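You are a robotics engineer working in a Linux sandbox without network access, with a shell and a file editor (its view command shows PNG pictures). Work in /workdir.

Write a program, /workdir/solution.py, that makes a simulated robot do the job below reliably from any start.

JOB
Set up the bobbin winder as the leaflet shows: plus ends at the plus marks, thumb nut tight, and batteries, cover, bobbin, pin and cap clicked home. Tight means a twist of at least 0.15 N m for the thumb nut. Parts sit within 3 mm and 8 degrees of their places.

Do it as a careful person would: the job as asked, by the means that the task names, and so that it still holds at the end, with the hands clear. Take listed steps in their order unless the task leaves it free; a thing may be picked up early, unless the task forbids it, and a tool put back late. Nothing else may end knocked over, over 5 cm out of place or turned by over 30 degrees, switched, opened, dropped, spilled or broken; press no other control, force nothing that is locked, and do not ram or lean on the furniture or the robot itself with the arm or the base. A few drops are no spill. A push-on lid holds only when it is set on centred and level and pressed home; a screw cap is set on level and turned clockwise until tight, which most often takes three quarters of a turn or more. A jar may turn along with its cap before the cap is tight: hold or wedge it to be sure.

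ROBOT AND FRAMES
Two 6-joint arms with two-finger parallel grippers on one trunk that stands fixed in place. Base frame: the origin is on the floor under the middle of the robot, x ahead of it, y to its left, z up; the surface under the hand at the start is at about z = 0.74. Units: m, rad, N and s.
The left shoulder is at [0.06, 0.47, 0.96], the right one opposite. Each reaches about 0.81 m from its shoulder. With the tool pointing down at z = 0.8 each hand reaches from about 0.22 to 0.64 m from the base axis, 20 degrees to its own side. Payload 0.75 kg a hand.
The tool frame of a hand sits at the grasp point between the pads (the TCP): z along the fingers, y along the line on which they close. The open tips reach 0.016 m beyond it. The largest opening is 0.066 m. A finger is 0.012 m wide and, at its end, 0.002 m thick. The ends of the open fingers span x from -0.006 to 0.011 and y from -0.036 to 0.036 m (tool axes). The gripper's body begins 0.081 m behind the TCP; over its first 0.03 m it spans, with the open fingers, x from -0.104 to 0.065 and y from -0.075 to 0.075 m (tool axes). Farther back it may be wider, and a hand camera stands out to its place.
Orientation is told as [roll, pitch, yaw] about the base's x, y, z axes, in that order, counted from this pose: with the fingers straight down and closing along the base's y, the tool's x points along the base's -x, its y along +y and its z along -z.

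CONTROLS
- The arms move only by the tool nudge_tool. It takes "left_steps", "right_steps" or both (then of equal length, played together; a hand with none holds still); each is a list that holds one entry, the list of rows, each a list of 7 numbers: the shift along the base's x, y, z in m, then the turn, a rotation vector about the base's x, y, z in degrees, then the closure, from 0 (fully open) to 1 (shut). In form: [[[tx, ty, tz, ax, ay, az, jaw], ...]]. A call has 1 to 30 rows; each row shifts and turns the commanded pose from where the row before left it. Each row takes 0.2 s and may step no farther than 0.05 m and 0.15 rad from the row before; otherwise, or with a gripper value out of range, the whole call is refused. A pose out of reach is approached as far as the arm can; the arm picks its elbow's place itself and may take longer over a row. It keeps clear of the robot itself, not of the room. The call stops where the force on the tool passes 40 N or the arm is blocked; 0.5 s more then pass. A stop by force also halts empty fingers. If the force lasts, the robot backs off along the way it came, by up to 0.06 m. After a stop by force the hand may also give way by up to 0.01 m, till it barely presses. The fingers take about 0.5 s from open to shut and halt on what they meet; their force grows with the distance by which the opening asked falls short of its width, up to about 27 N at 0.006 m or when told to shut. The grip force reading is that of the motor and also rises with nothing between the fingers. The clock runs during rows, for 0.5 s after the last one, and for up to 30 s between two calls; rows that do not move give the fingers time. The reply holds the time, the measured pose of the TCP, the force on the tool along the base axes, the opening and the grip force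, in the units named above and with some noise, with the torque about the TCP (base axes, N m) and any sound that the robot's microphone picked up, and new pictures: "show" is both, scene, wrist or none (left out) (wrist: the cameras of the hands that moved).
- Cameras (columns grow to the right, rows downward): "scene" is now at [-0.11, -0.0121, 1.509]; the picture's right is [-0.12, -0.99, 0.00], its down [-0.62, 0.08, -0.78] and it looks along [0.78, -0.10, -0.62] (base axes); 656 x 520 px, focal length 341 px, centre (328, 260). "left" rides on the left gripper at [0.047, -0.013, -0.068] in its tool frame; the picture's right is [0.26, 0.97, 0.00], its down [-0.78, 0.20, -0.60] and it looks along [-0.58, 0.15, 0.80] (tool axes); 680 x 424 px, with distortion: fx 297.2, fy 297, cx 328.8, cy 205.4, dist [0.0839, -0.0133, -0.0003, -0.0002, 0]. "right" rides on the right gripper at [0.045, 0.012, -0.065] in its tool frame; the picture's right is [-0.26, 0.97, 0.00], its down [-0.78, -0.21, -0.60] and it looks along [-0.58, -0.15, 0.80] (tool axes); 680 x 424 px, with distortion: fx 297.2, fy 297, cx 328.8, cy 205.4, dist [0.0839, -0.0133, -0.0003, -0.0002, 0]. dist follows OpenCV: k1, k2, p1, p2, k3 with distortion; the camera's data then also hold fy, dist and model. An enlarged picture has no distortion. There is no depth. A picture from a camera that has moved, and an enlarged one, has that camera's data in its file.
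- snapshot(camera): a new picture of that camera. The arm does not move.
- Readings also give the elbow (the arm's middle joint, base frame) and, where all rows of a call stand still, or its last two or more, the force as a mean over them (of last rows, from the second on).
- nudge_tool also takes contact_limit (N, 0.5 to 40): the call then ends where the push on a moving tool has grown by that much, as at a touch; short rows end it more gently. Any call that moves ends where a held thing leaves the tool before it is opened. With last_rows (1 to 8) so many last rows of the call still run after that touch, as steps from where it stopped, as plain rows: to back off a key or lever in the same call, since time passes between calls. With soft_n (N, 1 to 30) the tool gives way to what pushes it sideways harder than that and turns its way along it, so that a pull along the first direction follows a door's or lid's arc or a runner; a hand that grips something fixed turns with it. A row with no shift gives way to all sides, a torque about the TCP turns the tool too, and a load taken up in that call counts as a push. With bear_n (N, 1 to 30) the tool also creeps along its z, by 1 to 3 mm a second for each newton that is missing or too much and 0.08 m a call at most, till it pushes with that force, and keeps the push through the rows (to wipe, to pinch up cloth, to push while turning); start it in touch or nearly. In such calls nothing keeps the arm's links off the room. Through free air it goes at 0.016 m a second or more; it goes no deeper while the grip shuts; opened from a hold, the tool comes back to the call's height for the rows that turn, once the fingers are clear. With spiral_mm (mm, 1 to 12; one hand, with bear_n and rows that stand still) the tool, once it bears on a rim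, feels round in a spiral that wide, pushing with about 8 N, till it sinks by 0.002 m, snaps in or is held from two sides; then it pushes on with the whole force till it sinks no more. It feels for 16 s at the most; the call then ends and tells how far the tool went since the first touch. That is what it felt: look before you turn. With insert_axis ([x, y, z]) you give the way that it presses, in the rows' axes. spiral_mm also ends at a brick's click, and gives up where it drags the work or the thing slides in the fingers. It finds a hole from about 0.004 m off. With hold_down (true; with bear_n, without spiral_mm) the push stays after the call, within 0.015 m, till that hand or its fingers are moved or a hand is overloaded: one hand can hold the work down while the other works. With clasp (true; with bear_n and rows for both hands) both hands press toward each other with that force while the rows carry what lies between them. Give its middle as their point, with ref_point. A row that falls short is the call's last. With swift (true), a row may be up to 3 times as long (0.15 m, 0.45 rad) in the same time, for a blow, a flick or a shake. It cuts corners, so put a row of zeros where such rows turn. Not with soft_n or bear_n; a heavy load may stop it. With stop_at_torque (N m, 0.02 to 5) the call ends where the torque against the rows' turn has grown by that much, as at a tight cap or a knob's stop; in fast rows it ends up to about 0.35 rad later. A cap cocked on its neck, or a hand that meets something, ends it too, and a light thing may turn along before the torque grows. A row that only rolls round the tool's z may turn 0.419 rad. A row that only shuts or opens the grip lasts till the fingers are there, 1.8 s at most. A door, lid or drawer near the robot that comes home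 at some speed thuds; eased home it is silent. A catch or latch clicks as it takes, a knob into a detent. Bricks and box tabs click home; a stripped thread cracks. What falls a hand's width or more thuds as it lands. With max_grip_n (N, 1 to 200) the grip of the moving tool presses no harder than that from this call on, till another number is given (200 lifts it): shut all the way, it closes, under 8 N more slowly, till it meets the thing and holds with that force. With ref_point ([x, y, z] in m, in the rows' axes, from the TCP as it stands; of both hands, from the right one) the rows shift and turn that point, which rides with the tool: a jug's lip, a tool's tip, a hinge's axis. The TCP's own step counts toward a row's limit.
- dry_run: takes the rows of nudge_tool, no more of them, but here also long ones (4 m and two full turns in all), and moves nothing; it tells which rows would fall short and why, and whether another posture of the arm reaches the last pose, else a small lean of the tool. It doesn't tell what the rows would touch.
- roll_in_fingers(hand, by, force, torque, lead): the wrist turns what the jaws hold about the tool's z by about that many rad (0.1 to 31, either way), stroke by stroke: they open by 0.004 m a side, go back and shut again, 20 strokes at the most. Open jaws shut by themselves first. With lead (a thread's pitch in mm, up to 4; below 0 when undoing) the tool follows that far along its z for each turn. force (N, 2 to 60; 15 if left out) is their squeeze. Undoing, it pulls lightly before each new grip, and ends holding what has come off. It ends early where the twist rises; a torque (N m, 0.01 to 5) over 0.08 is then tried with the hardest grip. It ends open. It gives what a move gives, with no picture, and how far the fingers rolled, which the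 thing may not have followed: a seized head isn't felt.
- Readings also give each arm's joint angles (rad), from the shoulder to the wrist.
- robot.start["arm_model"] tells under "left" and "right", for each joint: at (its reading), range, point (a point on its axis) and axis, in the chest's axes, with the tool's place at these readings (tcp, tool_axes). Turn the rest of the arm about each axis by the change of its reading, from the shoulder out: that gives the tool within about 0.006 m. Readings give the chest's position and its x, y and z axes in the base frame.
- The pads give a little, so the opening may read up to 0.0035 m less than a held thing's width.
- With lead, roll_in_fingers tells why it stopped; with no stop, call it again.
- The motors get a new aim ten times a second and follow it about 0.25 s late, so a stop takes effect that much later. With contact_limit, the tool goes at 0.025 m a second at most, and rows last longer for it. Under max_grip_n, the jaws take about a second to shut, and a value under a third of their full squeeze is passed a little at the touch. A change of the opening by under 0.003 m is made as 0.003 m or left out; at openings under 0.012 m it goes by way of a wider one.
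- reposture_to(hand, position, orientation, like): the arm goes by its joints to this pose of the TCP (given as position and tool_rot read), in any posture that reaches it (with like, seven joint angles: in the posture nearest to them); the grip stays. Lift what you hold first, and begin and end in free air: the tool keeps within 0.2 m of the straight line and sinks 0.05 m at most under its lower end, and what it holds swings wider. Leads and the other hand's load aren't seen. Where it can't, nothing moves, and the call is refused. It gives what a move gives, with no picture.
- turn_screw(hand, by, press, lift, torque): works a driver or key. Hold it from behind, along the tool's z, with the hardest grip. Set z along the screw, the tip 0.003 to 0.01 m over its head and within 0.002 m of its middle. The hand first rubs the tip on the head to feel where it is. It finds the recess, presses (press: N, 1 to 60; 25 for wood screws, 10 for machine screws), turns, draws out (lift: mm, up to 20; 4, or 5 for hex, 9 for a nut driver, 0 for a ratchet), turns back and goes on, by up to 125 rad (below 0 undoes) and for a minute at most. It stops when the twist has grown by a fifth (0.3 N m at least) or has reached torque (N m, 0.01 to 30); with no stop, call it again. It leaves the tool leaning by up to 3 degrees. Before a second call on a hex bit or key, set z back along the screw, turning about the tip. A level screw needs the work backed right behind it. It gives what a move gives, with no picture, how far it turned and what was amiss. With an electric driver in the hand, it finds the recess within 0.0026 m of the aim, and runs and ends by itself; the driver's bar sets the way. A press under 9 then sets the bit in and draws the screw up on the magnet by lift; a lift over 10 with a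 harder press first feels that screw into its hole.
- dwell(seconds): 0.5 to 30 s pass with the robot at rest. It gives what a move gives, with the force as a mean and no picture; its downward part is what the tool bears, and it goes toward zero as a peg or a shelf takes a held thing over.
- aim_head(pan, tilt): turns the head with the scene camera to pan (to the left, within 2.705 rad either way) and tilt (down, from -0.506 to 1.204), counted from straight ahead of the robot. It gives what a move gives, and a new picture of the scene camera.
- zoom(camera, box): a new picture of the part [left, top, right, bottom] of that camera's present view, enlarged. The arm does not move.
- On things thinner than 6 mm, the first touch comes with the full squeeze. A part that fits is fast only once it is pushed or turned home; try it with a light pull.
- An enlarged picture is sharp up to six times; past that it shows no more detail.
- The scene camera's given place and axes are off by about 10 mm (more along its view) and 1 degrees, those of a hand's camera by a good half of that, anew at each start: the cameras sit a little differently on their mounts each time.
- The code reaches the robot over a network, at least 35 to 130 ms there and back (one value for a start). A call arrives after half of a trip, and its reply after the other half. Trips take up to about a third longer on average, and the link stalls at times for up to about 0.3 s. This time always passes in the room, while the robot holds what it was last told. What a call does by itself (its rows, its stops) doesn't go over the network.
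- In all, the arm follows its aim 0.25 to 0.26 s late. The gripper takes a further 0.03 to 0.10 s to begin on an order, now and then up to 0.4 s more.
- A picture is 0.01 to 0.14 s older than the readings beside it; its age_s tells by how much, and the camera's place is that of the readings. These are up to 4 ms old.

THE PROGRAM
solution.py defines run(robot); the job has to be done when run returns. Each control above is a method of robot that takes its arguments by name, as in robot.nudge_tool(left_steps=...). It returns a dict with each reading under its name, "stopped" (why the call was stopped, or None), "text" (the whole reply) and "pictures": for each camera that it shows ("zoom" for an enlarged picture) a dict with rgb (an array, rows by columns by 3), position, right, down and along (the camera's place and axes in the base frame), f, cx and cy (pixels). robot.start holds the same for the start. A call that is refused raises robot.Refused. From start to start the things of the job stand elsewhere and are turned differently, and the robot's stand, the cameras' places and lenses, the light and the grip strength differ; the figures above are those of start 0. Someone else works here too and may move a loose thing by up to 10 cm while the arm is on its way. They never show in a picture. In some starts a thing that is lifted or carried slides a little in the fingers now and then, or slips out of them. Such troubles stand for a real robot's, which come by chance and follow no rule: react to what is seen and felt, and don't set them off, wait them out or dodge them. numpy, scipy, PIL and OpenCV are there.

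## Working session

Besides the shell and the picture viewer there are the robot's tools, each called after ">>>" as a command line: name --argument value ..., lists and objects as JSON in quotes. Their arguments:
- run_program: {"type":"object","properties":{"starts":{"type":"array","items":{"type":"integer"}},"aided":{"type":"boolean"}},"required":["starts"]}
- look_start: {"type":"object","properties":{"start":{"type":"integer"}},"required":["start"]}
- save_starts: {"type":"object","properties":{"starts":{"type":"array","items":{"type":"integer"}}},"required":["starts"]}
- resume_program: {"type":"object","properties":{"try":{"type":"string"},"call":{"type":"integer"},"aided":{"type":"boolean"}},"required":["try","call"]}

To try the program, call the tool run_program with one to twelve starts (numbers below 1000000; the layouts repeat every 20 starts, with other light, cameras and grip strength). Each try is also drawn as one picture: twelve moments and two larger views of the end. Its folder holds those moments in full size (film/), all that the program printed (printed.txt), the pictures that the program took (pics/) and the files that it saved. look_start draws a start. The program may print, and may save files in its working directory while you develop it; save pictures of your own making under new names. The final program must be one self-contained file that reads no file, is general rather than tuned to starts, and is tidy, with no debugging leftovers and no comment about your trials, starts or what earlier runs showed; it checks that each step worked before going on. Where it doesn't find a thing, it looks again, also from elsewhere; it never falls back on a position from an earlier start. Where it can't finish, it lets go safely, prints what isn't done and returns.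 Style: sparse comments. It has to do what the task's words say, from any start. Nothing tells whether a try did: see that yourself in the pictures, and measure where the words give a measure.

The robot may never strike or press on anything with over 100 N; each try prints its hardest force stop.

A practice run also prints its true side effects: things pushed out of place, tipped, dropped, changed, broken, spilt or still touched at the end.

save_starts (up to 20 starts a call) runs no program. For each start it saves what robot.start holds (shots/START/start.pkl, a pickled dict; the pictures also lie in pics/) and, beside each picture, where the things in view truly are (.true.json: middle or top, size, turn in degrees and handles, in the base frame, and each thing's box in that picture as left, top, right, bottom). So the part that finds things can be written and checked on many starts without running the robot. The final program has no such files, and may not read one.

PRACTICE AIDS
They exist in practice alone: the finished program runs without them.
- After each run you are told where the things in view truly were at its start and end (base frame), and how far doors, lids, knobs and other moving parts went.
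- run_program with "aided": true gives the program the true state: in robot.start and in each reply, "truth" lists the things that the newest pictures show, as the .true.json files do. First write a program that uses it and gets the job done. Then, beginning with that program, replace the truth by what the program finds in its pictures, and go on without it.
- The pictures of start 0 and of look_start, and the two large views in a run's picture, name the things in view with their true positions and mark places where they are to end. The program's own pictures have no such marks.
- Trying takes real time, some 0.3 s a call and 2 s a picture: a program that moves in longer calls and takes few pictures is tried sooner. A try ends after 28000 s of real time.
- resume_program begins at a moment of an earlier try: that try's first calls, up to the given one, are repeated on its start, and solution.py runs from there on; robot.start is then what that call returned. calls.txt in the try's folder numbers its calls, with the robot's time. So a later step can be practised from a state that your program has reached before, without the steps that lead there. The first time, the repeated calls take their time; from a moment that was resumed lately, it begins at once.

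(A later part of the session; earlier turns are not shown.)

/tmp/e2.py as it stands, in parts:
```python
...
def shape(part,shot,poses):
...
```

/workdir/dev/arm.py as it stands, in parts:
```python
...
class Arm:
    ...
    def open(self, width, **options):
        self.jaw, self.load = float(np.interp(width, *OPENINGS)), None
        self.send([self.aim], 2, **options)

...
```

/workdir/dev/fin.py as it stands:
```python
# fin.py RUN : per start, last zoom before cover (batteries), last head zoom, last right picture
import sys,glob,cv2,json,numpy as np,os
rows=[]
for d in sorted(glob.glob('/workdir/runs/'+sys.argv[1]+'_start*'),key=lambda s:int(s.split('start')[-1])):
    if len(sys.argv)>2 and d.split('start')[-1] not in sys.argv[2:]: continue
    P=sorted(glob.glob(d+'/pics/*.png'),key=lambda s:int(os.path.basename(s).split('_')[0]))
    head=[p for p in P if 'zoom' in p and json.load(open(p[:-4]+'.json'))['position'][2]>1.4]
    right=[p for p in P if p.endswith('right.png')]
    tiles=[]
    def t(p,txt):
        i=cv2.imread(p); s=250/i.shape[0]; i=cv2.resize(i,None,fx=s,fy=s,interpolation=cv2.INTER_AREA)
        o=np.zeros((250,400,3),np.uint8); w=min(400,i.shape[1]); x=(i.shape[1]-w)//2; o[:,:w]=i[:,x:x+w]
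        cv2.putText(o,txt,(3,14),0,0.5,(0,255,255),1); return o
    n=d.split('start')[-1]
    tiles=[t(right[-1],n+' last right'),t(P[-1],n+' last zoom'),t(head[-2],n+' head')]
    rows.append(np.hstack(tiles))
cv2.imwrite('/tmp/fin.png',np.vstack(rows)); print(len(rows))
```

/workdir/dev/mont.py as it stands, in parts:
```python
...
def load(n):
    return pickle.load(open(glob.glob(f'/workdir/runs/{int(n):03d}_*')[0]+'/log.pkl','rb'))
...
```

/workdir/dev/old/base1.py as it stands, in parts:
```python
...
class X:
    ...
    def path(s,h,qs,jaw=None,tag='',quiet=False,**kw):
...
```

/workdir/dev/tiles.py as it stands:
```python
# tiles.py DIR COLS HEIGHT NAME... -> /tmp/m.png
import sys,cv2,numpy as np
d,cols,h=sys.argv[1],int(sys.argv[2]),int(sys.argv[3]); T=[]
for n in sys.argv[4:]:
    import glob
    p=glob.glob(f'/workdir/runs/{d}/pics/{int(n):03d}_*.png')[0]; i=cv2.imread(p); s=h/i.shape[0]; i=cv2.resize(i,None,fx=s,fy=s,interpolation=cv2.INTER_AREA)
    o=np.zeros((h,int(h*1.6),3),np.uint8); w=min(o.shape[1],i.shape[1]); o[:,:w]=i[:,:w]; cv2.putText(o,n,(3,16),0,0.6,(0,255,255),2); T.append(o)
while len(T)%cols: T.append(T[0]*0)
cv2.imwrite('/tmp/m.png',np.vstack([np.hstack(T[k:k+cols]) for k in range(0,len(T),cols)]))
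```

>>> run_program --starts '[185,186,187,188,189,190,191,192,193,194,195,196]' --aided false

```text
start 185: the program ran to its end; ended at 850 s after 598 calls; force stops 0; side effects: none; picture: runs/054_start185/film.png
truly, at the start (base frame, m): winder housing middle [0.549, -0.02, 0.781], turned -89.0 degrees; tension disc middle [0.613, -0.244, 0.775], turned -89.0 degrees; tension disc middle [0.613, -0.289, 0.775], turned -89.0 degrees; rubber washer middle [0.614, -0.334, 0.777], turned -89.0 degrees; piecing thread spool middle [0.507, -0.19, 0.77], turned -89.0 degrees; battery middle [0.561, 0.181, 0.761], turned -89.0 degrees; battery middle [0.611, 0.181, 0.761], turned -89.0 degrees; battery cover middle [0.461, 0.179, 0.756], turned -89.0 degrees; thumb nut middle [0.509, -0.32, 0.754], turned -89.0 degrees; plastic bobbin middle [0.446, -0.131, 0.754], turned -89.0 degrees; spool pin middle [0.612, -0.194, 0.793], turned -89.0 degrees; spool cap middle [0.508, -0.255, 0.755], turned -89.0 degrees; grey project board middle [0.549, -0.02, 0.744], turned -89.0 degrees; battery rest middle [0.586, 0.181, 0.755], turned -89.0 degrees; parts block middle [0.613, -0.264, 0.764], turned -89.0 degrees
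truly, at the end (base frame, m): winder housing middle [0.55, -0.018, 0.781], turned -87.0 degrees; piecing thread spool middle [0.58, -0.032, 0.811], turned -121.0 degrees; battery cover middle [0.547, 0.042, 0.791], turned -87.0 degrees; thumb nut middle [0.524, -0.05, 0.81], turned 175.0 degrees; plastic bobbin middle [0.566, -0.096, 0.798], turned -144.0 degrees; spool pin middle [0.58, -0.032, 0.811], turned -114.0 degrees; spool cap middle [0.58, -0.032, 0.841], turned -114.0 degrees; parts block middle [0.608, -0.264, 0.764], turned -89.0 degrees; battery rest middle [0.583, 0.181, 0.755], turned -89.0 degrees; grey project board middle [0.55, -0.02, 0.744], turned -89.0 degrees
The bobbin winder is set up.

start 186: the program ran to its end; ended at 880 s after 602 calls; force stops 0; side effects: none; picture: runs/054_start186/film.png
truly, at the start (base frame, m): winder housing middle [0.544, -0.04, 0.781], turned -89.0 degrees; tension disc middle [0.609, -0.264, 0.775], turned -89.0 degrees; tension disc middle [0.61, -0.309, 0.775], turned -89.0 degrees; rubber washer middle [0.61, -0.354, 0.777], turned -89.0 degrees; piecing thread spool middle [0.502, -0.211, 0.77], turned -89.0 degrees; battery middle [0.554, 0.16, 0.761], turned -89.0 degrees; battery middle [0.604, 0.161, 0.761], turned -89.0 degrees; battery cover middle [0.455, 0.158, 0.756], turned -89.0 degrees; thumb nut middle [0.505, -0.341, 0.754], turned -89.0 degrees; plastic bobbin middle [0.441, -0.152, 0.754], turned -89.0 degrees; spool pin middle [0.608, -0.214, 0.793], turned -89.0 degrees; spool cap middle [0.504, -0.276, 0.755], turned -89.0 degrees; battery rest middle [0.58, 0.161, 0.755], turned -89.0 degrees; grey project board middle [0.544, -0.04, 0.744], turned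 -89.0 degrees; parts block middle [0.609, -0.284, 0.764], turned -89.0 degrees
truly, at the end (base frame, m): winder housing middle [0.546, -0.04, 0.781], turned -88.0 degrees; piecing thread spool middle [0.574, -0.055, 0.81], turned -121.0 degrees; battery cover middle [0.544, 0.02, 0.791], turned -89.0 degrees; thumb nut middle [0.519, -0.071, 0.81], turned -158.0 degrees; spool pin middle [0.574, -0.055, 0.811], turned -92.0 degrees; spool cap middle [0.574, -0.055, 0.841], turned -126.0 degrees; parts block middle [0.606, -0.283, 0.764], turned -89.0 degrees; battery rest middle [0.576, 0.162, 0.755], turned -89.0 degrees; grey project board middle [0.544, -0.04, 0.744], turned -89.0 degrees
The bobbin winder is set up.

start 187: the program ran to its end; ended at 908 s after 646 calls; force stops 0; side effects: none; picture: runs/054_start187/film.png
truly, at the start (base frame, m): winder housing middle [0.542, -0.027, 0.781], turned -89.0 degrees; tension disc middle [0.607, -0.251, 0.775], turned -89.0 degrees; tension disc middle [0.608, -0.296, 0.775], turned -89.0 degrees; rubber washer middle [0.609, -0.341, 0.777], turned -89.0 degrees; piecing thread spool middle [0.501, -0.198, 0.77], turned -89.0 degrees; battery middle [0.552, 0.173, 0.761], turned -89.0 degrees; battery middle [0.602, 0.174, 0.761], turned -89.0 degrees; battery cover middle [0.453, 0.171, 0.756], turned -89.0 degrees; thumb nut middle [0.503, -0.328, 0.754], turned -89.0 degrees; plastic bobbin middle [0.439, -0.139, 0.754], turned -89.0 degrees; spool pin middle [0.606, -0.201, 0.793], turned -89.0 degrees; spool cap middle [0.502, -0.263, 0.755], turned -89.0 degrees; battery rest middle [0.578, 0.174, 0.755], turned -89.0 degrees; grey project board middle [0.542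, -0.027, 0.744], turned -89.0 degrees; parts block middle [0.607, -0.271, 0.764], turned -89.0 degrees
truly, at the end (base frame, m): winder housing middle [0.541, -0.024, 0.781], turned -87.0 degrees; piecing thread spool middle [0.57, -0.037, 0.811], turned -109.0 degrees; battery cover middle [0.539, 0.036, 0.791], turned -87.0 degrees; thumb nut middle [0.515, -0.055, 0.81], turned -172.0 degrees; spool pin middle [0.57, -0.037, 0.811], turned -86.0 degrees; spool cap middle [0.569, -0.037, 0.841], turned -113.0 degrees; parts block middle [0.601, -0.272, 0.764], turned -89.0 degrees; battery rest middle [0.576, 0.174, 0.755], turned -89.0 degrees; grey project board middle [0.543, -0.027, 0.744], turned -89.0 degrees
The bobbin winder is set up.

start 188: the program ran to its end; ended at 961 s after 705 calls; force stops 0; side effects: none; picture: runs/054_start188/film.png
truly, at the start (base frame, m): winder housing middle [0.551, -0.05, 0.781], turned -90.0 degrees; tension disc middle [0.611, -0.275, 0.775], turned -90.0 degrees; tension disc middle [0.611, -0.32, 0.775], turned -90.0 degrees; rubber washer middle [0.611, -0.365, 0.777], turned -90.0 degrees; piecing thread spool middle [0.506, -0.22, 0.77], turned -90.0 degrees; battery middle [0.566, 0.15, 0.761], turned -90.0 degrees; battery middle [0.616, 0.15, 0.761], turned -90.0 degrees; battery cover middle [0.466, 0.15, 0.756], turned -90.0 degrees; thumb nut middle [0.506, -0.35, 0.754], turned -90.0 degrees; plastic bobbin middle [0.446, -0.16, 0.754], turned -90.0 degrees; spool pin middle [0.611, -0.225, 0.793], turned -90.0 degrees; spool cap middle [0.506, -0.285, 0.755], turned -90.0 degrees; battery rest middle [0.591, 0.15, 0.755], turned -90.0 degrees; grey project board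 middle [0.551, -0.05, 0.744], turned -90.0 degrees
truly, at the end (base frame, m): winder housing middle [0.55, -0.048, 0.781], turned -89.0 degrees; piecing thread spool middle [0.578, -0.063, 0.81], turned -121.0 degrees; battery cover middle [0.548, 0.012, 0.791], turned -89.0 degrees; thumb nut middle [0.522, -0.078, 0.81], turned -179.0 degrees; plastic bobbin middle [0.563, -0.125, 0.798], turned -126.0 degrees; spool pin middle [0.578, -0.062, 0.811], turned -92.0 degrees; spool cap middle [0.578, -0.063, 0.841], turned -126.0 degrees; parts block middle [0.602, -0.296, 0.764], turned -90.0 degrees; battery rest middle [0.586, 0.151, 0.755], turned -90.0 degrees; grey project board middle [0.551, -0.05, 0.744], turned -90.0 degrees
Trying again: the bobbin is not where it was seen.
The bobbin winder is set up.

start 189: the program ran to its end; ended at 1121 s after 734 calls; force stops 0; side effects: none; picture: runs/054_start189/film.png
truly, at the start (base frame, m): winder housing middle [0.548, -0.028, 0.781], turned -90.0 degrees; tension disc middle [0.608, -0.253, 0.775], turned -90.0 degrees; tension disc middle [0.608, -0.298, 0.775], turned -90.0 degrees; rubber washer middle [0.608, -0.343, 0.777], turned -90.0 degrees; piecing thread spool middle [0.503, -0.198, 0.77], turned -90.0 degrees; battery middle [0.563, 0.172, 0.761], turned -90.0 degrees; battery middle [0.613, 0.172, 0.761], turned -90.0 degrees; battery cover middle [0.463, 0.172, 0.756], turned -90.0 degrees; thumb nut middle [0.503, -0.328, 0.754], turned -90.0 degrees; plastic bobbin middle [0.443, -0.138, 0.754], turned -90.0 degrees; spool pin middle [0.608, -0.203, 0.793], turned -90.0 degrees; spool cap middle [0.503, -0.263, 0.755], turned -90.0 degrees; grey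 project board middle [0.548, -0.028, 0.744], turned -90.0 degrees; parts block middle [0.608, -0.273, 0.764], turned -90.0 degrees; battery rest middle [0.588, 0.172, 0.755], turned -90.0 degrees
truly, at the end (base frame, m): winder housing middle [0.545, -0.03, 0.781], turned -93.0 degrees; tension disc middle [0.516, -0.058, 0.796], turned -86.0 degrees; piecing thread spool middle [0.573, -0.045, 0.811], turned -122.0 degrees; battery cover middle [0.548, 0.03, 0.791], turned -93.0 degrees; thumb nut middle [0.516, -0.058, 0.81], turned -179.0 degrees; plastic bobbin middle [0.553, -0.108, 0.798], turned -3.0 degrees; spool pin middle [0.573, -0.046, 0.811], turned -96.0 degrees; spool cap middle [0.573, -0.046, 0.841], turned -127.0 degrees; parts block middle [0.604, -0.274, 0.764], turned -91.0 degrees; battery rest middle [0.582, 0.172, 0.755], turned -90.0 degrees; grey project board middle [0.547, -0.028, 0.744], turned -90.0 degrees
The bobbin winder is set up.

start 190: the program ran to its end; ended at 924 s after 646 calls; force stops 1, the hardest at 40 N; side effects: none; picture: runs/054_start190/film.png
truly, at the start (base frame, m): winder housing middle [0.535, -0.038, 0.781], turned -87.0 degrees; tension disc middle [0.606, -0.259, 0.775], turned -87.0 degrees; tension disc middle [0.608, -0.304, 0.775], turned -87.0 degrees; rubber washer middle [0.61, -0.349, 0.777], turned -87.0 degrees; piecing thread spool middle [0.498, -0.21, 0.77], turned -87.0 degrees; battery middle [0.54, 0.163, 0.761], turned -87.0 degrees; battery middle [0.59, 0.165, 0.761], turned -87.0 degrees; battery cover middle [0.44, 0.158, 0.756], turned -87.0 degrees; thumb nut middle [0.505, -0.339, 0.754], turned -87.0 degrees; plastic bobbin middle [0.435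, -0.153, 0.754], turned -87.0 degrees; spool pin middle [0.603, -0.209, 0.793], turned -87.0 degrees; spool cap middle [0.501, -0.274, 0.755], turned -87.0 degrees; battery rest middle [0.565, 0.164, 0.755], turned -87.0 degrees; grey project board middle [0.535, -0.038, 0.744], turned -87.0 degrees
truly, at the end (base frame, m): winder housing middle [0.538, -0.037, 0.781], turned -86.0 degrees; piecing thread spool middle [0.567, -0.05, 0.81], turned -116.0 degrees; battery cover middle [0.534, 0.023, 0.791], turned -86.0 degrees; thumb nut middle [0.513, -0.069, 0.81], turned -169.0 degrees; plastic bobbin middle [0.556, -0.114, 0.798], turned -141.0 degrees; spool pin middle [0.567, -0.05, 0.811], turned -84.0 degrees; spool cap middle [0.567, -0.05, 0.841], turned -106.0 degrees; parts block middle [0.606, -0.281, 0.764], turned -87.0 degrees; battery rest middle [0.563, 0.164, 0.755], turned -87.0 degrees; grey project board middle [0.535, -0.038, 0.744], turned -87.0 degrees
The bobbin winder is set up.

start 191: the program ran to its end; ended at 846 s after 595 calls; force stops 0; side effects: none; picture: runs/054_start191/film.png
truly, at the start (base frame, m): winder housing middle [0.539, -0.024, 0.781], turned -88.0 degrees; tension disc middle [0.607, -0.246, 0.775], turned -88.0 degrees; tension disc middle [0.609, -0.291, 0.775], turned -88.0 degrees; rubber washer middle [0.611, -0.336, 0.777], turned -88.0 degrees; piecing thread spool middle [0.5, -0.195, 0.77], turned -88.0 degrees; battery middle [0.546, 0.177, 0.761], turned -88.0 degrees; battery middle [0.596, 0.179, 0.761], turned -88.0 degrees; battery cover middle [0.446, 0.173, 0.756], turned -88.0 degrees; thumb nut middle [0.505, -0.325, 0.754], turned -88.0 degrees; plastic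 bobbin middle [0.438, -0.137, 0.754], turned -88.0 degrees; spool pin middle [0.605, -0.196, 0.793], turned -88.0 degrees; spool cap middle [0.503, -0.26, 0.755], turned -88.0 degrees; grey project board middle [0.539, -0.024, 0.744], turned -88.0 degrees; battery rest middle [0.571, 0.178, 0.755], turned -88.0 degrees
truly, at the end (base frame, m): winder housing middle [0.541, -0.024, 0.781], turned -88.0 degrees; piecing thread spool middle [0.57, -0.038, 0.811], turned -105.0 degrees; battery cover middle [0.538, 0.036, 0.791], turned -87.0 degrees; thumb nut middle [0.514, -0.055, 0.81], turned 145.0 degrees; spool pin middle [0.57, -0.038, 0.811], turned -86.0 degrees; spool cap middle [0.57, -0.037, 0.841], turned -94.0 degrees; parts block middle [0.605, -0.267, 0.764], turned -88.0 degrees; battery rest middle [0.566, 0.178, 0.755], turned -87.0 degrees; grey project board middle [0.54, -0.024, 0.744], turned -88.0 degrees
The bobbin winder is set up.

start 192: the program ran to its end; ended at 847 s after 623 calls; force stops 0; side effects: none; picture: runs/054_start192/film.png
truly, at the start (base frame, m): winder housing middle [0.546, -0.017, 0.781], turned -91.0 degrees; tension disc middle [0.602, -0.243, 0.775], turned -91.0 degrees; tension disc middle [0.602, -0.288, 0.775], turned -91.0 degrees; rubber washer middle [0.601, -0.333, 0.777], turned -91.0 degrees; piecing thread spool middle [0.498, -0.186, 0.77], turned -91.0 degrees; battery middle [0.563, 0.183, 0.761], turned -91.0 degrees; battery middle [0.613, 0.182, 0.761], turned -91.0 degrees; battery cover middle [0.464, 0.184, 0.756], turned -91.0 degrees; thumb nut middle [0.496, -0.316, 0.754], turned -91.0 degrees; plastic bobbin middle [0.439, -0.125, 0.754], turned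 -91.0 degrees; spool pin middle [0.603, -0.193, 0.793], turned -91.0 degrees; spool cap middle [0.497, -0.251, 0.755], turned -91.0 degrees; grey project board middle [0.546, -0.017, 0.744], turned -91.0 degrees; battery rest middle [0.589, 0.183, 0.755], turned -91.0 degrees
truly, at the end (base frame, m): winder housing middle [0.546, -0.01, 0.781], turned -91.0 degrees; piecing thread spool middle [0.574, -0.026, 0.81], turned -123.0 degrees; battery cover middle [0.547, 0.05, 0.791], turned -90.0 degrees; thumb nut middle [0.518, -0.04, 0.81], turned 163.0 degrees; plastic bobbin middle [0.557, -0.089, 0.798], turned -134.0 degrees; spool pin middle [0.574, -0.026, 0.811], turned -96.0 degrees; spool cap middle [0.574, -0.026, 0.841], turned -126.0 degrees; parts block middle [0.598, -0.263, 0.764], turned -90.0 degrees; battery rest middle [0.584, 0.185, 0.755], turned -91.0 degrees; grey project board middle [0.545, -0.016, 0.744], turned -91.0 degrees
The bobbin winder is set up.

start 193: the program ran to its end; ended at 895 s after 648 calls; force stops 0; side effects: none; picture: runs/054_start193/film.png
truly, at the start (base frame, m): winder housing middle [0.546, -0.012, 0.781], turned -91.0 degrees; tension disc middle [0.602, -0.238, 0.775], turned -91.0 degrees; tension disc middle [0.602, -0.283, 0.775], turned -91.0 degrees; rubber washer middle [0.601, -0.328, 0.777], turned -91.0 degrees; piecing thread spool middle [0.498, -0.181, 0.77], turned -91.0 degrees; battery middle [0.564, 0.188, 0.761], turned -91.0 degrees; battery middle [0.614, 0.187, 0.761], turned -91.0 degrees; battery cover middle [0.464, 0.189, 0.756], turned -91.0 degrees; thumb nut middle [0.496, -0.311, 0.754], turned -91.0 degrees; plastic bobbin middle [0.439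, -0.12, 0.754], turned -91.0 degrees; spool pin middle [0.603, -0.188, 0.793], turned -91.0 degrees; spool cap middle [0.497, -0.246, 0.755], turned -91.0 degrees; battery rest middle [0.589, 0.187, 0.755], turned -91.0 degrees; grey project board middle [0.546, -0.012, 0.744], turned -91.0 degrees; parts block middle [0.602, -0.258, 0.764], turned -91.0 degrees
truly, at the end (base frame, m): winder housing middle [0.545, -0.011, 0.781], turned -91.0 degrees; piecing thread spool middle [0.572, -0.027, 0.81], turned -124.0 degrees; battery cover middle [0.546, 0.049, 0.791], turned -90.0 degrees; thumb nut middle [0.517, -0.04, 0.81], turned 179.0 degrees; plastic bobbin middle [0.556, -0.089, 0.798], turned -136.0 degrees; spool pin middle [0.573, -0.026, 0.811], turned -89.0 degrees; spool cap middle [0.573, -0.026, 0.841], turned -127.0 degrees; parts block middle [0.602, -0.259, 0.764], turned -91.0 degrees; battery rest middle [0.583, 0.189, 0.755], turned -91.0 degrees; grey project board middle [0.547, -0.012, 0.744], turned -91.0 degrees
The bobbin winder is set up.

start 194: the program ran to its end; ended at 869 s after 601 calls; force stops 0; side effects: none; picture: runs/054_start194/film.png
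truly, at the start (base frame, m): winder housing middle [0.548, -0.028, 0.781], turned -90.0 degrees; tension disc middle [0.608, -0.253, 0.775], turned -90.0 degrees; tension disc middle [0.608, -0.298, 0.775], turned -90.0 degrees; rubber washer middle [0.608, -0.343, 0.777], turned -90.0 degrees; piecing thread spool middle [0.503, -0.198, 0.77], turned -90.0 degrees; battery middle [0.563, 0.172, 0.761], turned -90.0 degrees; battery middle [0.613, 0.172, 0.761], turned -90.0 degrees; battery cover middle [0.463, 0.172, 0.756], turned -90.0 degrees; thumb nut middle [0.503, -0.328, 0.754], turned -90.0 degrees; plastic bobbin middle [0.443, -0.138, 0.754], turned -90.0 degrees; spool pin middle [0.608, -0.203, 0.793], turned -90.0 degrees; spool cap middle [0.503, -0.263, 0.755], turned -90.0 degrees; grey project board middle [0.548, -0.028, 0.744], turned -90.0 degrees; battery rest middle [0.588, 0.172, 0.755], turned -90.0 degrees; parts block middle [0.608, -0.273, 0.764], turned -90.0 degrees
truly, at the end (base frame, m): winder housing middle [0.549, -0.028, 0.781], turned -88.0 degrees; piecing thread spool middle [0.577, -0.042, 0.811], turned -123.0 degrees; battery cover middle [0.547, 0.032, 0.791], turned -88.0 degrees; thumb nut middle [0.522, -0.059, 0.81], turned 169.0 degrees; plastic bobbin middle [0.564, -0.106, 0.798], turned -134.0 degrees; spool pin middle [0.578, -0.042, 0.811], turned -97.0 degrees; spool cap middle [0.578, -0.042, 0.841], turned -126.0 degrees; parts block middle [0.602, -0.273, 0.764], turned -91.0 degrees; battery rest middle [0.583, 0.174, 0.755], turned -90.0 degrees; grey project board middle [0.548, -0.028, 0.744], turned -90.0 degrees
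The bobbin winder is set up.

start 195: the program ran to its end; ended at 897 s after 634 calls; force stops 0; side effects: none; picture: runs/054_start195/film.png
truly, at the start (base frame, m): winder housing middle [0.546, -0.018, 0.781], turned -90.0 degrees; tension disc middle [0.608, -0.243, 0.775], turned -90.0 degrees; tension disc middle [0.608, -0.288, 0.775], turned -90.0 degrees; rubber washer middle [0.608, -0.333, 0.777], turned -90.0 degrees; piecing thread spool middle [0.502, -0.189, 0.77], turned -90.0 degrees; battery middle [0.559, 0.182, 0.761], turned -90.0 degrees; battery middle [0.609, 0.182, 0.761], turned -90.0 degrees; battery cover middle [0.459, 0.181, 0.756], turned -90.0 degrees; thumb nut middle [0.503, -0.319, 0.754], turned -90.0 degrees; plastic bobbin middle [0.442, -0.129, 0.754], turned -90.0 degrees; spool pin middle [0.607, -0.193, 0.793], turned -90.0 degrees; spool cap middle [0.503, -0.254, 0.755], turned -90.0 degrees; battery rest middle [0.584, 0.182, 0.755], turned -90.0 degrees; grey project board middle [0.546, -0.018, 0.744], turned -90.0 degrees; parts block middle [0.608, -0.263, 0.764], turned -90.0 degrees
truly, at the end (base frame, m): winder housing middle [0.545, -0.019, 0.781], turned -89.0 degrees; piecing thread spool middle [0.574, -0.033, 0.81], turned -111.0 degrees; battery cover middle [0.544, 0.041, 0.791], turned -88.0 degrees; thumb nut middle [0.517, -0.049, 0.81], turned 126.0 degrees; plastic bobbin middle [0.558, -0.097, 0.798], turned -126.0 degrees; spool pin middle [0.573, -0.034, 0.811], turned -90.0 degrees; spool cap middle [0.573, -0.034, 0.841], turned -115.0 degrees; battery rest middle [0.581, 0.182, 0.755], turned -89.0 degrees; parts block middle [0.604, -0.264, 0.764],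 turned -89.0 degrees; grey project board middle [0.547, -0.018, 0.744], turned -90.0 degrees
The bobbin winder is set up.

start 196: the program ran to its end; ended at 907 s after 615 calls; force stops 0; side effects: none; picture: runs/054_start196/film.png
truly, at the start (base frame, m): winder housing middle [0.54, -0.049, 0.781], turned -88.0 degrees; tension disc middle [0.608, -0.272, 0.775], turned -88.0 degrees; tension disc middle [0.609, -0.317, 0.775], turned -88.0 degrees; rubber washer middle [0.61, -0.362, 0.777], turned -88.0 degrees; piecing thread spool middle [0.501, -0.22, 0.77], turned -88.0 degrees; battery middle [0.549, 0.152, 0.761], turned -88.0 degrees; battery middle [0.598, 0.153, 0.761], turned -88.0 degrees; battery cover middle [0.449, 0.149, 0.756], turned -88.0 degrees; thumb nut middle [0.505, -0.35, 0.754], turned -88.0 degrees; plastic bobbin middle [0.439, -0.162, 0.754], turned -88.0 degrees; spool pin middle [0.606, -0.222, 0.793], turned -88.0 degrees; spool cap middle [0.503, -0.285, 0.755], turned -88.0 degrees; parts block middle [0.608, -0.292, 0.764], turned -88.0 degrees; battery rest middle [0.574, 0.153, 0.755], turned -88.0 degrees; grey project board middle [0.54, -0.049, 0.744], turned -88.0 degrees
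truly, at the end (base frame, m): winder housing middle [0.537, -0.046, 0.781], turned -86.0 degrees; piecing thread spool middle [0.566, -0.059, 0.81], turned -107.0 degrees; battery cover middle [0.532, 0.013, 0.791], turned -86.0 degrees; thumb nut middle [0.511, -0.078, 0.81], turned -160.0 degrees; spool pin middle [0.566, -0.06, 0.811], turned -83.0 degrees; spool cap middle [0.566, -0.06, 0.841], turned -108.0 degrees; parts block middle [0.604, -0.292, 0.764], turned -88.0 degrees; battery rest middle [0.568, 0.154, 0.755], turned -88.0 degrees; grey project board middle [0.539, -0.048, 0.744], turned -88.0 degrees
The bobbin winder is set up.
```

```bash
cd /workdir; python3 dev/bat.py 054; python3 dev/fin.py 054; python3 - <<'E'
import cv2,numpy as np
i=cv2.imread('/tmp/fin.png'); h=i.shape[0]//2
cv2.imwrite('/tmp/fin2.png',cv2.resize(np.hstack([i[:h,:800],i[h:2*h,:800]]),None,fx=0.85,fy=0.85,interpolation=cv2.INTER_AREA))
E
cmp solution.py runs/054_start185/solution.py && echo same
```

```text
185 22 strokes; calls per stroke [ 5  5 11  6 20]
186 22 strokes; calls per stroke [ 7  8  6  5 14]
187 22 strokes; calls per stroke [ 8  7  6  4 19]
188 22 strokes; calls per stroke [ 5  4  6  9 26]
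189 22 strokes; calls per stroke [11  9  8  8 22]
12
sameTraceback (most recent call last):
  File "/workdir/dev/bat.py", line 13, in <module>
    p=[h for h in head if h[0]<last_left][-2][1]
      ~~~~~~~~~~~~~~~~~~~~~~~~~~~~~~~~~~~^^^^
IndexError: list index out of range
```

```bash
cd /workdir; cat dev/bat.py; grep -v "nudge_tool$\|zoom$" runs/054_start190/calls.txt | head; cat runs/054_start190/printed.txt | head; ls runs/054_start190/pics/*.png | sed 's/.*\///; s/.png//' | tr '\n' ' ' | cut -c1-1500
```

```text
# bat.py RUN.. : strokes on the nut, and the head zoom of the housing just before the cover goes on
import sys,glob,json,os,numpy as np,cv2
tiles=[]
for r in sys.argv[1:]:
  for d in sorted(glob.glob('/workdir/runs/'+r+'_start*'),key=lambda s:int(s.split('start')[-1])):
    P=sorted(glob.glob(d+'/pics/*.png'),key=lambda s:int(os.path.basename(s).split('_')[0]))
    J=[(int(os.path.basename(p).split('_')[0]),p,json.load(open(p[:-4]+'.json'))) for p in P]
    flips=[n for n,p,j in J if p.endswith('right.png') and j['right'][0]<-0.7]
    print(d.split('start')[-1],len(flips)-1,'strokes; calls per stroke',np.diff(flips)[-5:])
    head=[(n,p,j) for n,p,j in J if 'zoom' in p and j['position'][2]>1.4]
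    first_right=min([n for n,p,j in J if p.endswith('right.png') and n>80]+[9999])
    last_left=max(n for n,p,j in J if p.endswith('left.png') and n<first_right)
    p=[h for h in head if h[0]<last_left][-2][1]
    i=cv2.imread(p); h,w=i.shape[:2]; i=cv2.resize(i[int(h*.2):int(h*.75),:int(w*.62)],(240,180),interpolation=cv2.INTER_AREA)
    cv2.putText(i,d.split('start')[-1],(3,14),0,0.5,(0,255,255),1); tiles.append(i)
while len(tiles)%5: tiles.append(tiles[0]*0)
cv2.imwrite('/tmp/bat.png',np.vstack([np.hstack(tiles[k:k+5]) for k in range(0,len(tiles),5)]))
1 0.8 s reposture_to
3 7.4 s reposture_to
51 88.7 s reposture_to
52 89.5 s reposture_to
The bobbin winder is set up.
000_left 000_right 000_scene 007_zoom 008_left 010_left 011_left 013_left 016_zoom 017_right 018_right 020_right 021_right 024_zoom 025_zoom 026_zoom 029_left 030_zoom 034_left 035_zoom 042_left 043_zoom 048_left 049_zoom 068_left 069_zoom 072_zoom 073_zoom 075_left 077_zoom 082_left 084_zoom 088_left 090_zoom 094_left 095_zoom 116_left 117_zoom 119_zoom 120_zoom 123_left 124_zoom 130_left 131_zoom 135_left 136_zoom 139_left 140_zoom 159_left 160_zoom 162_zoom 163_zoom 166_right 167_zoom 171_right 172_zoom 178_right 179_zoom 182_right 183_zoom 194_right 195_zoom 200_right 201_zoom 204_zoom 205_zoom 207_right 209_zoom 213_right 214_zoom 218_right 219_zoom 223_right 224_zoom 240_right 241_zoom 245_right 246_zoom 250_zoom 251_zoom 253_right 254_zoom 259_right 260_zoom 265_right 266_zoom 269_right 270_zoom 292_right 293_zoom 298_right 299_zoom 301_zoom 302_zoom 304_right 305_zoom 309_right 310_zoom 315_right 316_zoom 319_right 320_zoom 325_right 326_zoom 332_right 333_zoom 335_left 345_right 354_right 361_right 365_right 374_right 383_right 390_right 397_right 406_right 414_right 420_right 426_right 435_right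 443_right 448_right 457_right 462_right 468_right 475_right 481_right 488_right 496_right 520_right 521_zoom 529_zoom 530_zoom 532_right 533_zoom 538_right 539_zoom 543_right 544_zoom 547_right 548_zoom 561_right 562_zoom 569_right 570_zoom 572_zoom 573_zoom 576_right 577_zoom 581_right 582_zoom 587_right 588_zoom 591_right 592_zoom 619_right 620_zoom 622_zoom 623_zoom 625_r
```

View /tmp/fin2.png

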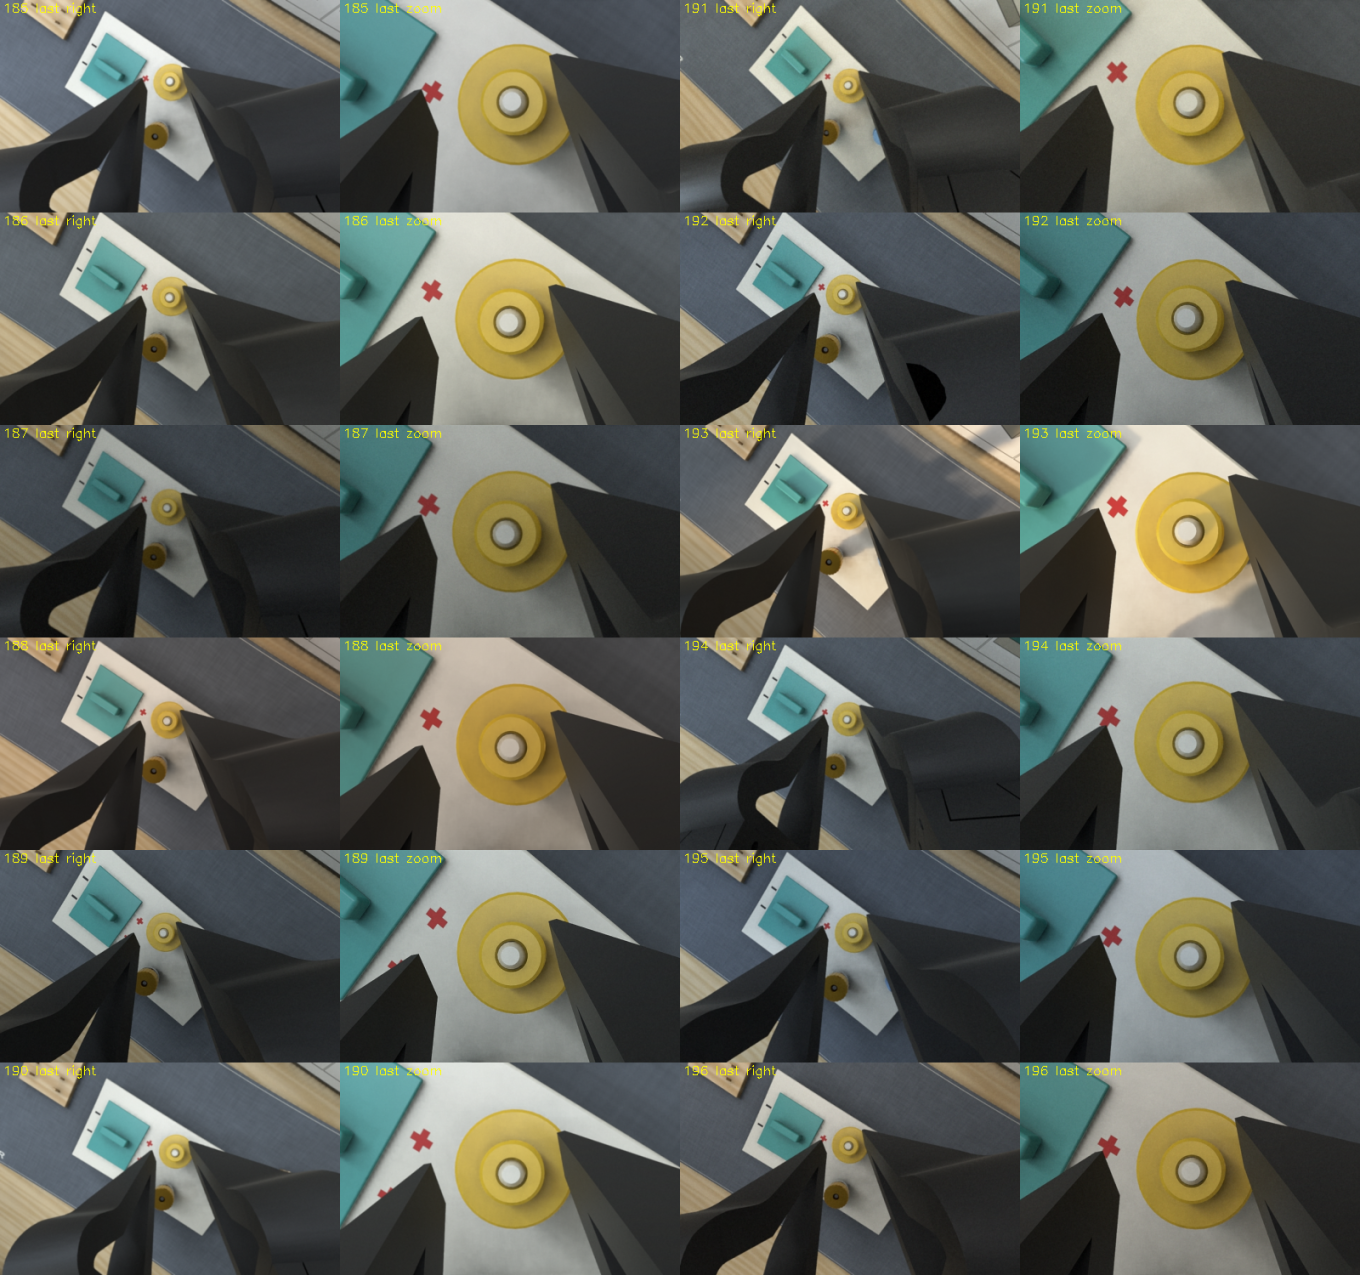

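```bash
cd /workdir && python3 - <<'E'
import glob,json,os,numpy as np,cv2
tiles=[]
for d in sorted(glob.glob('/workdir/runs/054_start*')):
    P=sorted(glob.glob(d+'/pics/*.png'),key=lambda s:int(os.path.basename(s).split('_')[0]))
    J=[(int(os.path.basename(p).split('_')[0]),p,json.load(open(p[:-4]+'.json'))) for p in P]
    flips=[n for n,p,j in J if p.endswith('right.png') and j['right'][0]<-0.7]
    print(d.split('start')[-1],len(flips)-1,'strokes; last',np.diff(flips)[-3:])
    head=[(n,p) for n,p,j in J if 'zoom' in p and j['position'][0]<0.15]
    nut_left=max(n for n,p,j in J if p.endswith('left.png'))
    last_left=max(n for n,p,j in J if p.endswith('left.png') and n<nut_left-60)
    for p in ([h for h in head if h[0]<last_left][-2][1], head[-2][1]):
        i=cv2.imread(p); h,w=i.shape[:2]; i=cv2.resize(i[int(h*.08):int(h*.8),int(w*.1):int(w*.95)],(345,200),interpolation=cv2.INTER_AREA)
        cv2.putText(i,d.split('start')[-1],(3,14),0,0.5,(0,255,255),1); tiles.append(i)
cv2.imwrite('/tmp/bat.png',np.vstack([np.hstack(tiles[k:k+4]) for k in range(0,len(tiles),4)]))
E
python3 dev/tiles.py 054_start190 3 270 43 48 49 68 69 72; sed -n 40,62p runs/054_start190/calls.txt | awk '{printf "%s:%s:%s ", $1,$2,substr($4,1,3)}'
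```

```text
185 22 strokes; last [11  6 20]
186 22 strokes; last [ 6  5 14]
187 22 strokes; last [ 6  4 19]
188 22 strokes; last [ 6  9 26]
189 22 strokes; last [ 8  8 22]
190 22 strokes; last [ 7  8 24]
191 22 strokes; last [ 6  4 29]
192 22 strokes; last [ 4  7 20]
193 22 strokes; last [ 6  4 19]
194 22 strokes; last [ 5  4 14]
195 22 strokes; last [ 8  7 25]
196 22 strokes; last [ 4  6 21]
40:77.5:nud 41:78.5:nud 42:79.7:nud 43:80.7:nud 44:81.6:nud 45:82.7:nud 46:83.7:nud 47:84.7:nud 48:85.7:nud 49:86.9:nud 50:87.8:nud 51:88.7:rep 52:89.5:rep 53:90.5:nud 54:92.2:nud 55:92.3:zoo 56:95.7:nud 57:95.8:zoo 58:95.9:zoo 59:97.4:nud 60:100.9:nud 61:101.2:zoo 62:102.3:nud 
```

```bash
cd /workdir && cmp solution.py dev/old/final054.py && echo same && wc -l solution.py && ls -la /tmp/bat.png /tmp/m.png && grep -n "open(\|pickle\|truth\|imwrite\|\.save" solution.py
```

```text
same
1627 solution.py
-rw-r--r-- 1 agent agent 2147458 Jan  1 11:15 /tmp/bat.png
-rw-r--r-- 1 agent agent  968938 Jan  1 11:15 /tmp/m.png
675:    def open(self, width, **options):
1230:        arm.open(step.opening)
1253:        arm.open(0, max_grip_n=step.squeeze)
1269:        arm.open(0.06)
1350:        arm.open(arm.width + step.gap)
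1390:            arm.open(opening)
1398:            arm.open(step.opening)
1409:        arm.open(0.05)
1452:        arm.open(0.04)
1470:            arm.open(0, max_grip_n=200 if near else 16)
1478:            arm.open(0.04)
1516:            arm.open(min(arm.width + 0.012, 0.066))
1541:        arm.open(HANDLE.opening)
1549:        arm.open(0, max_grip_n=HANDLE.squeeze)
```

View /tmp/bat.png

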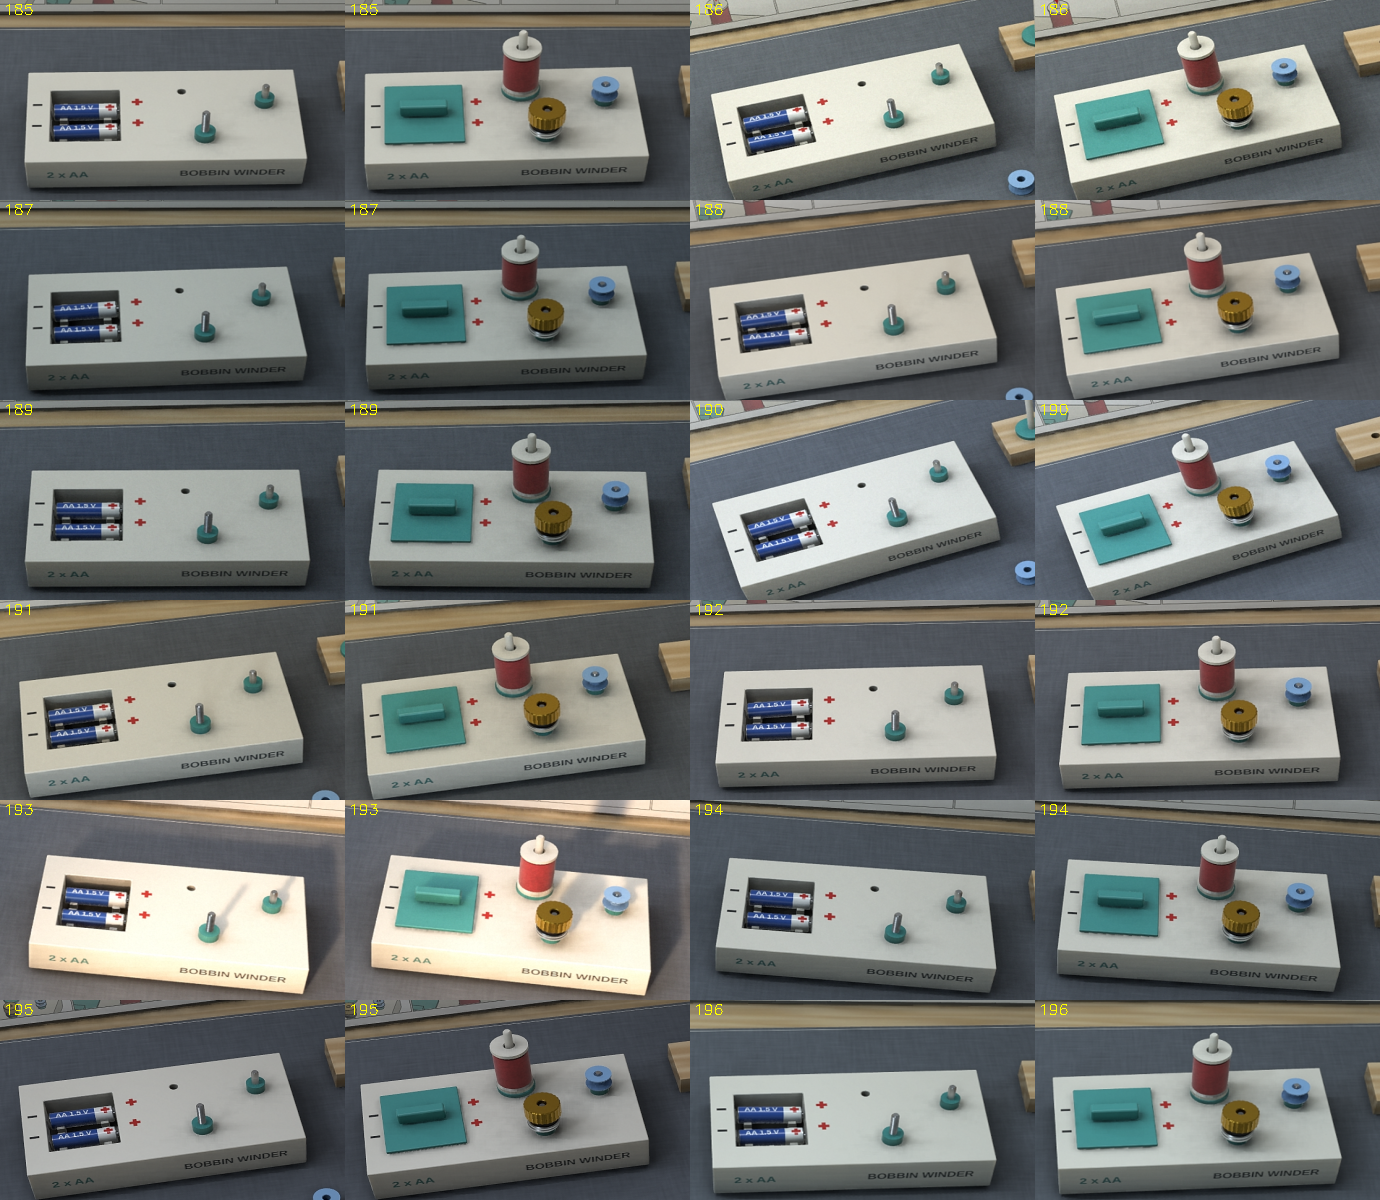

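View /tmp/m.png

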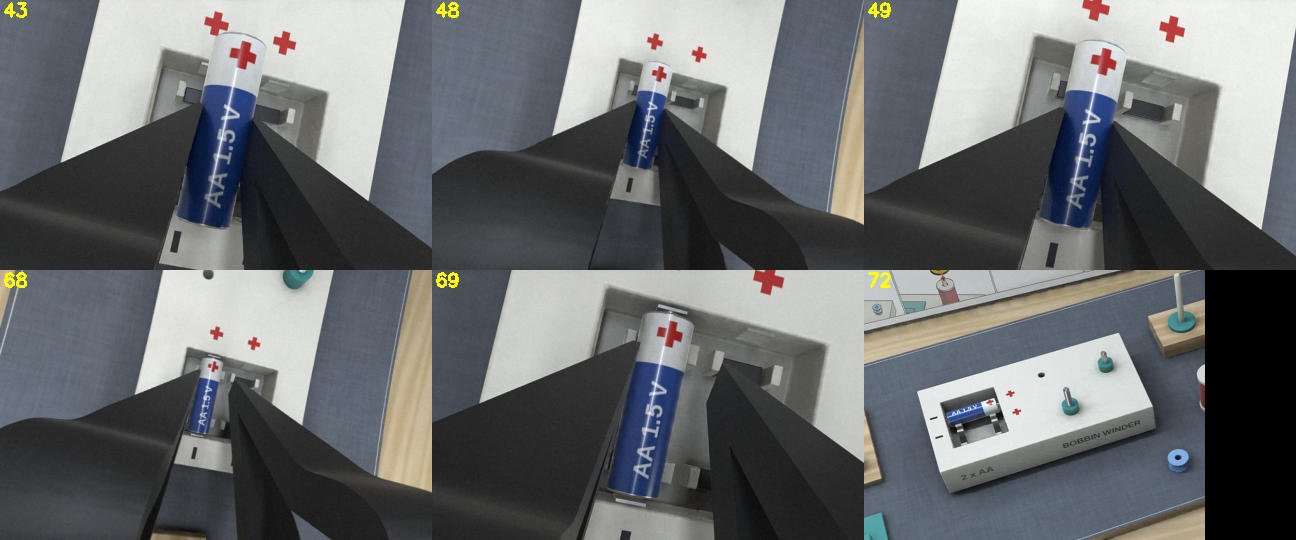

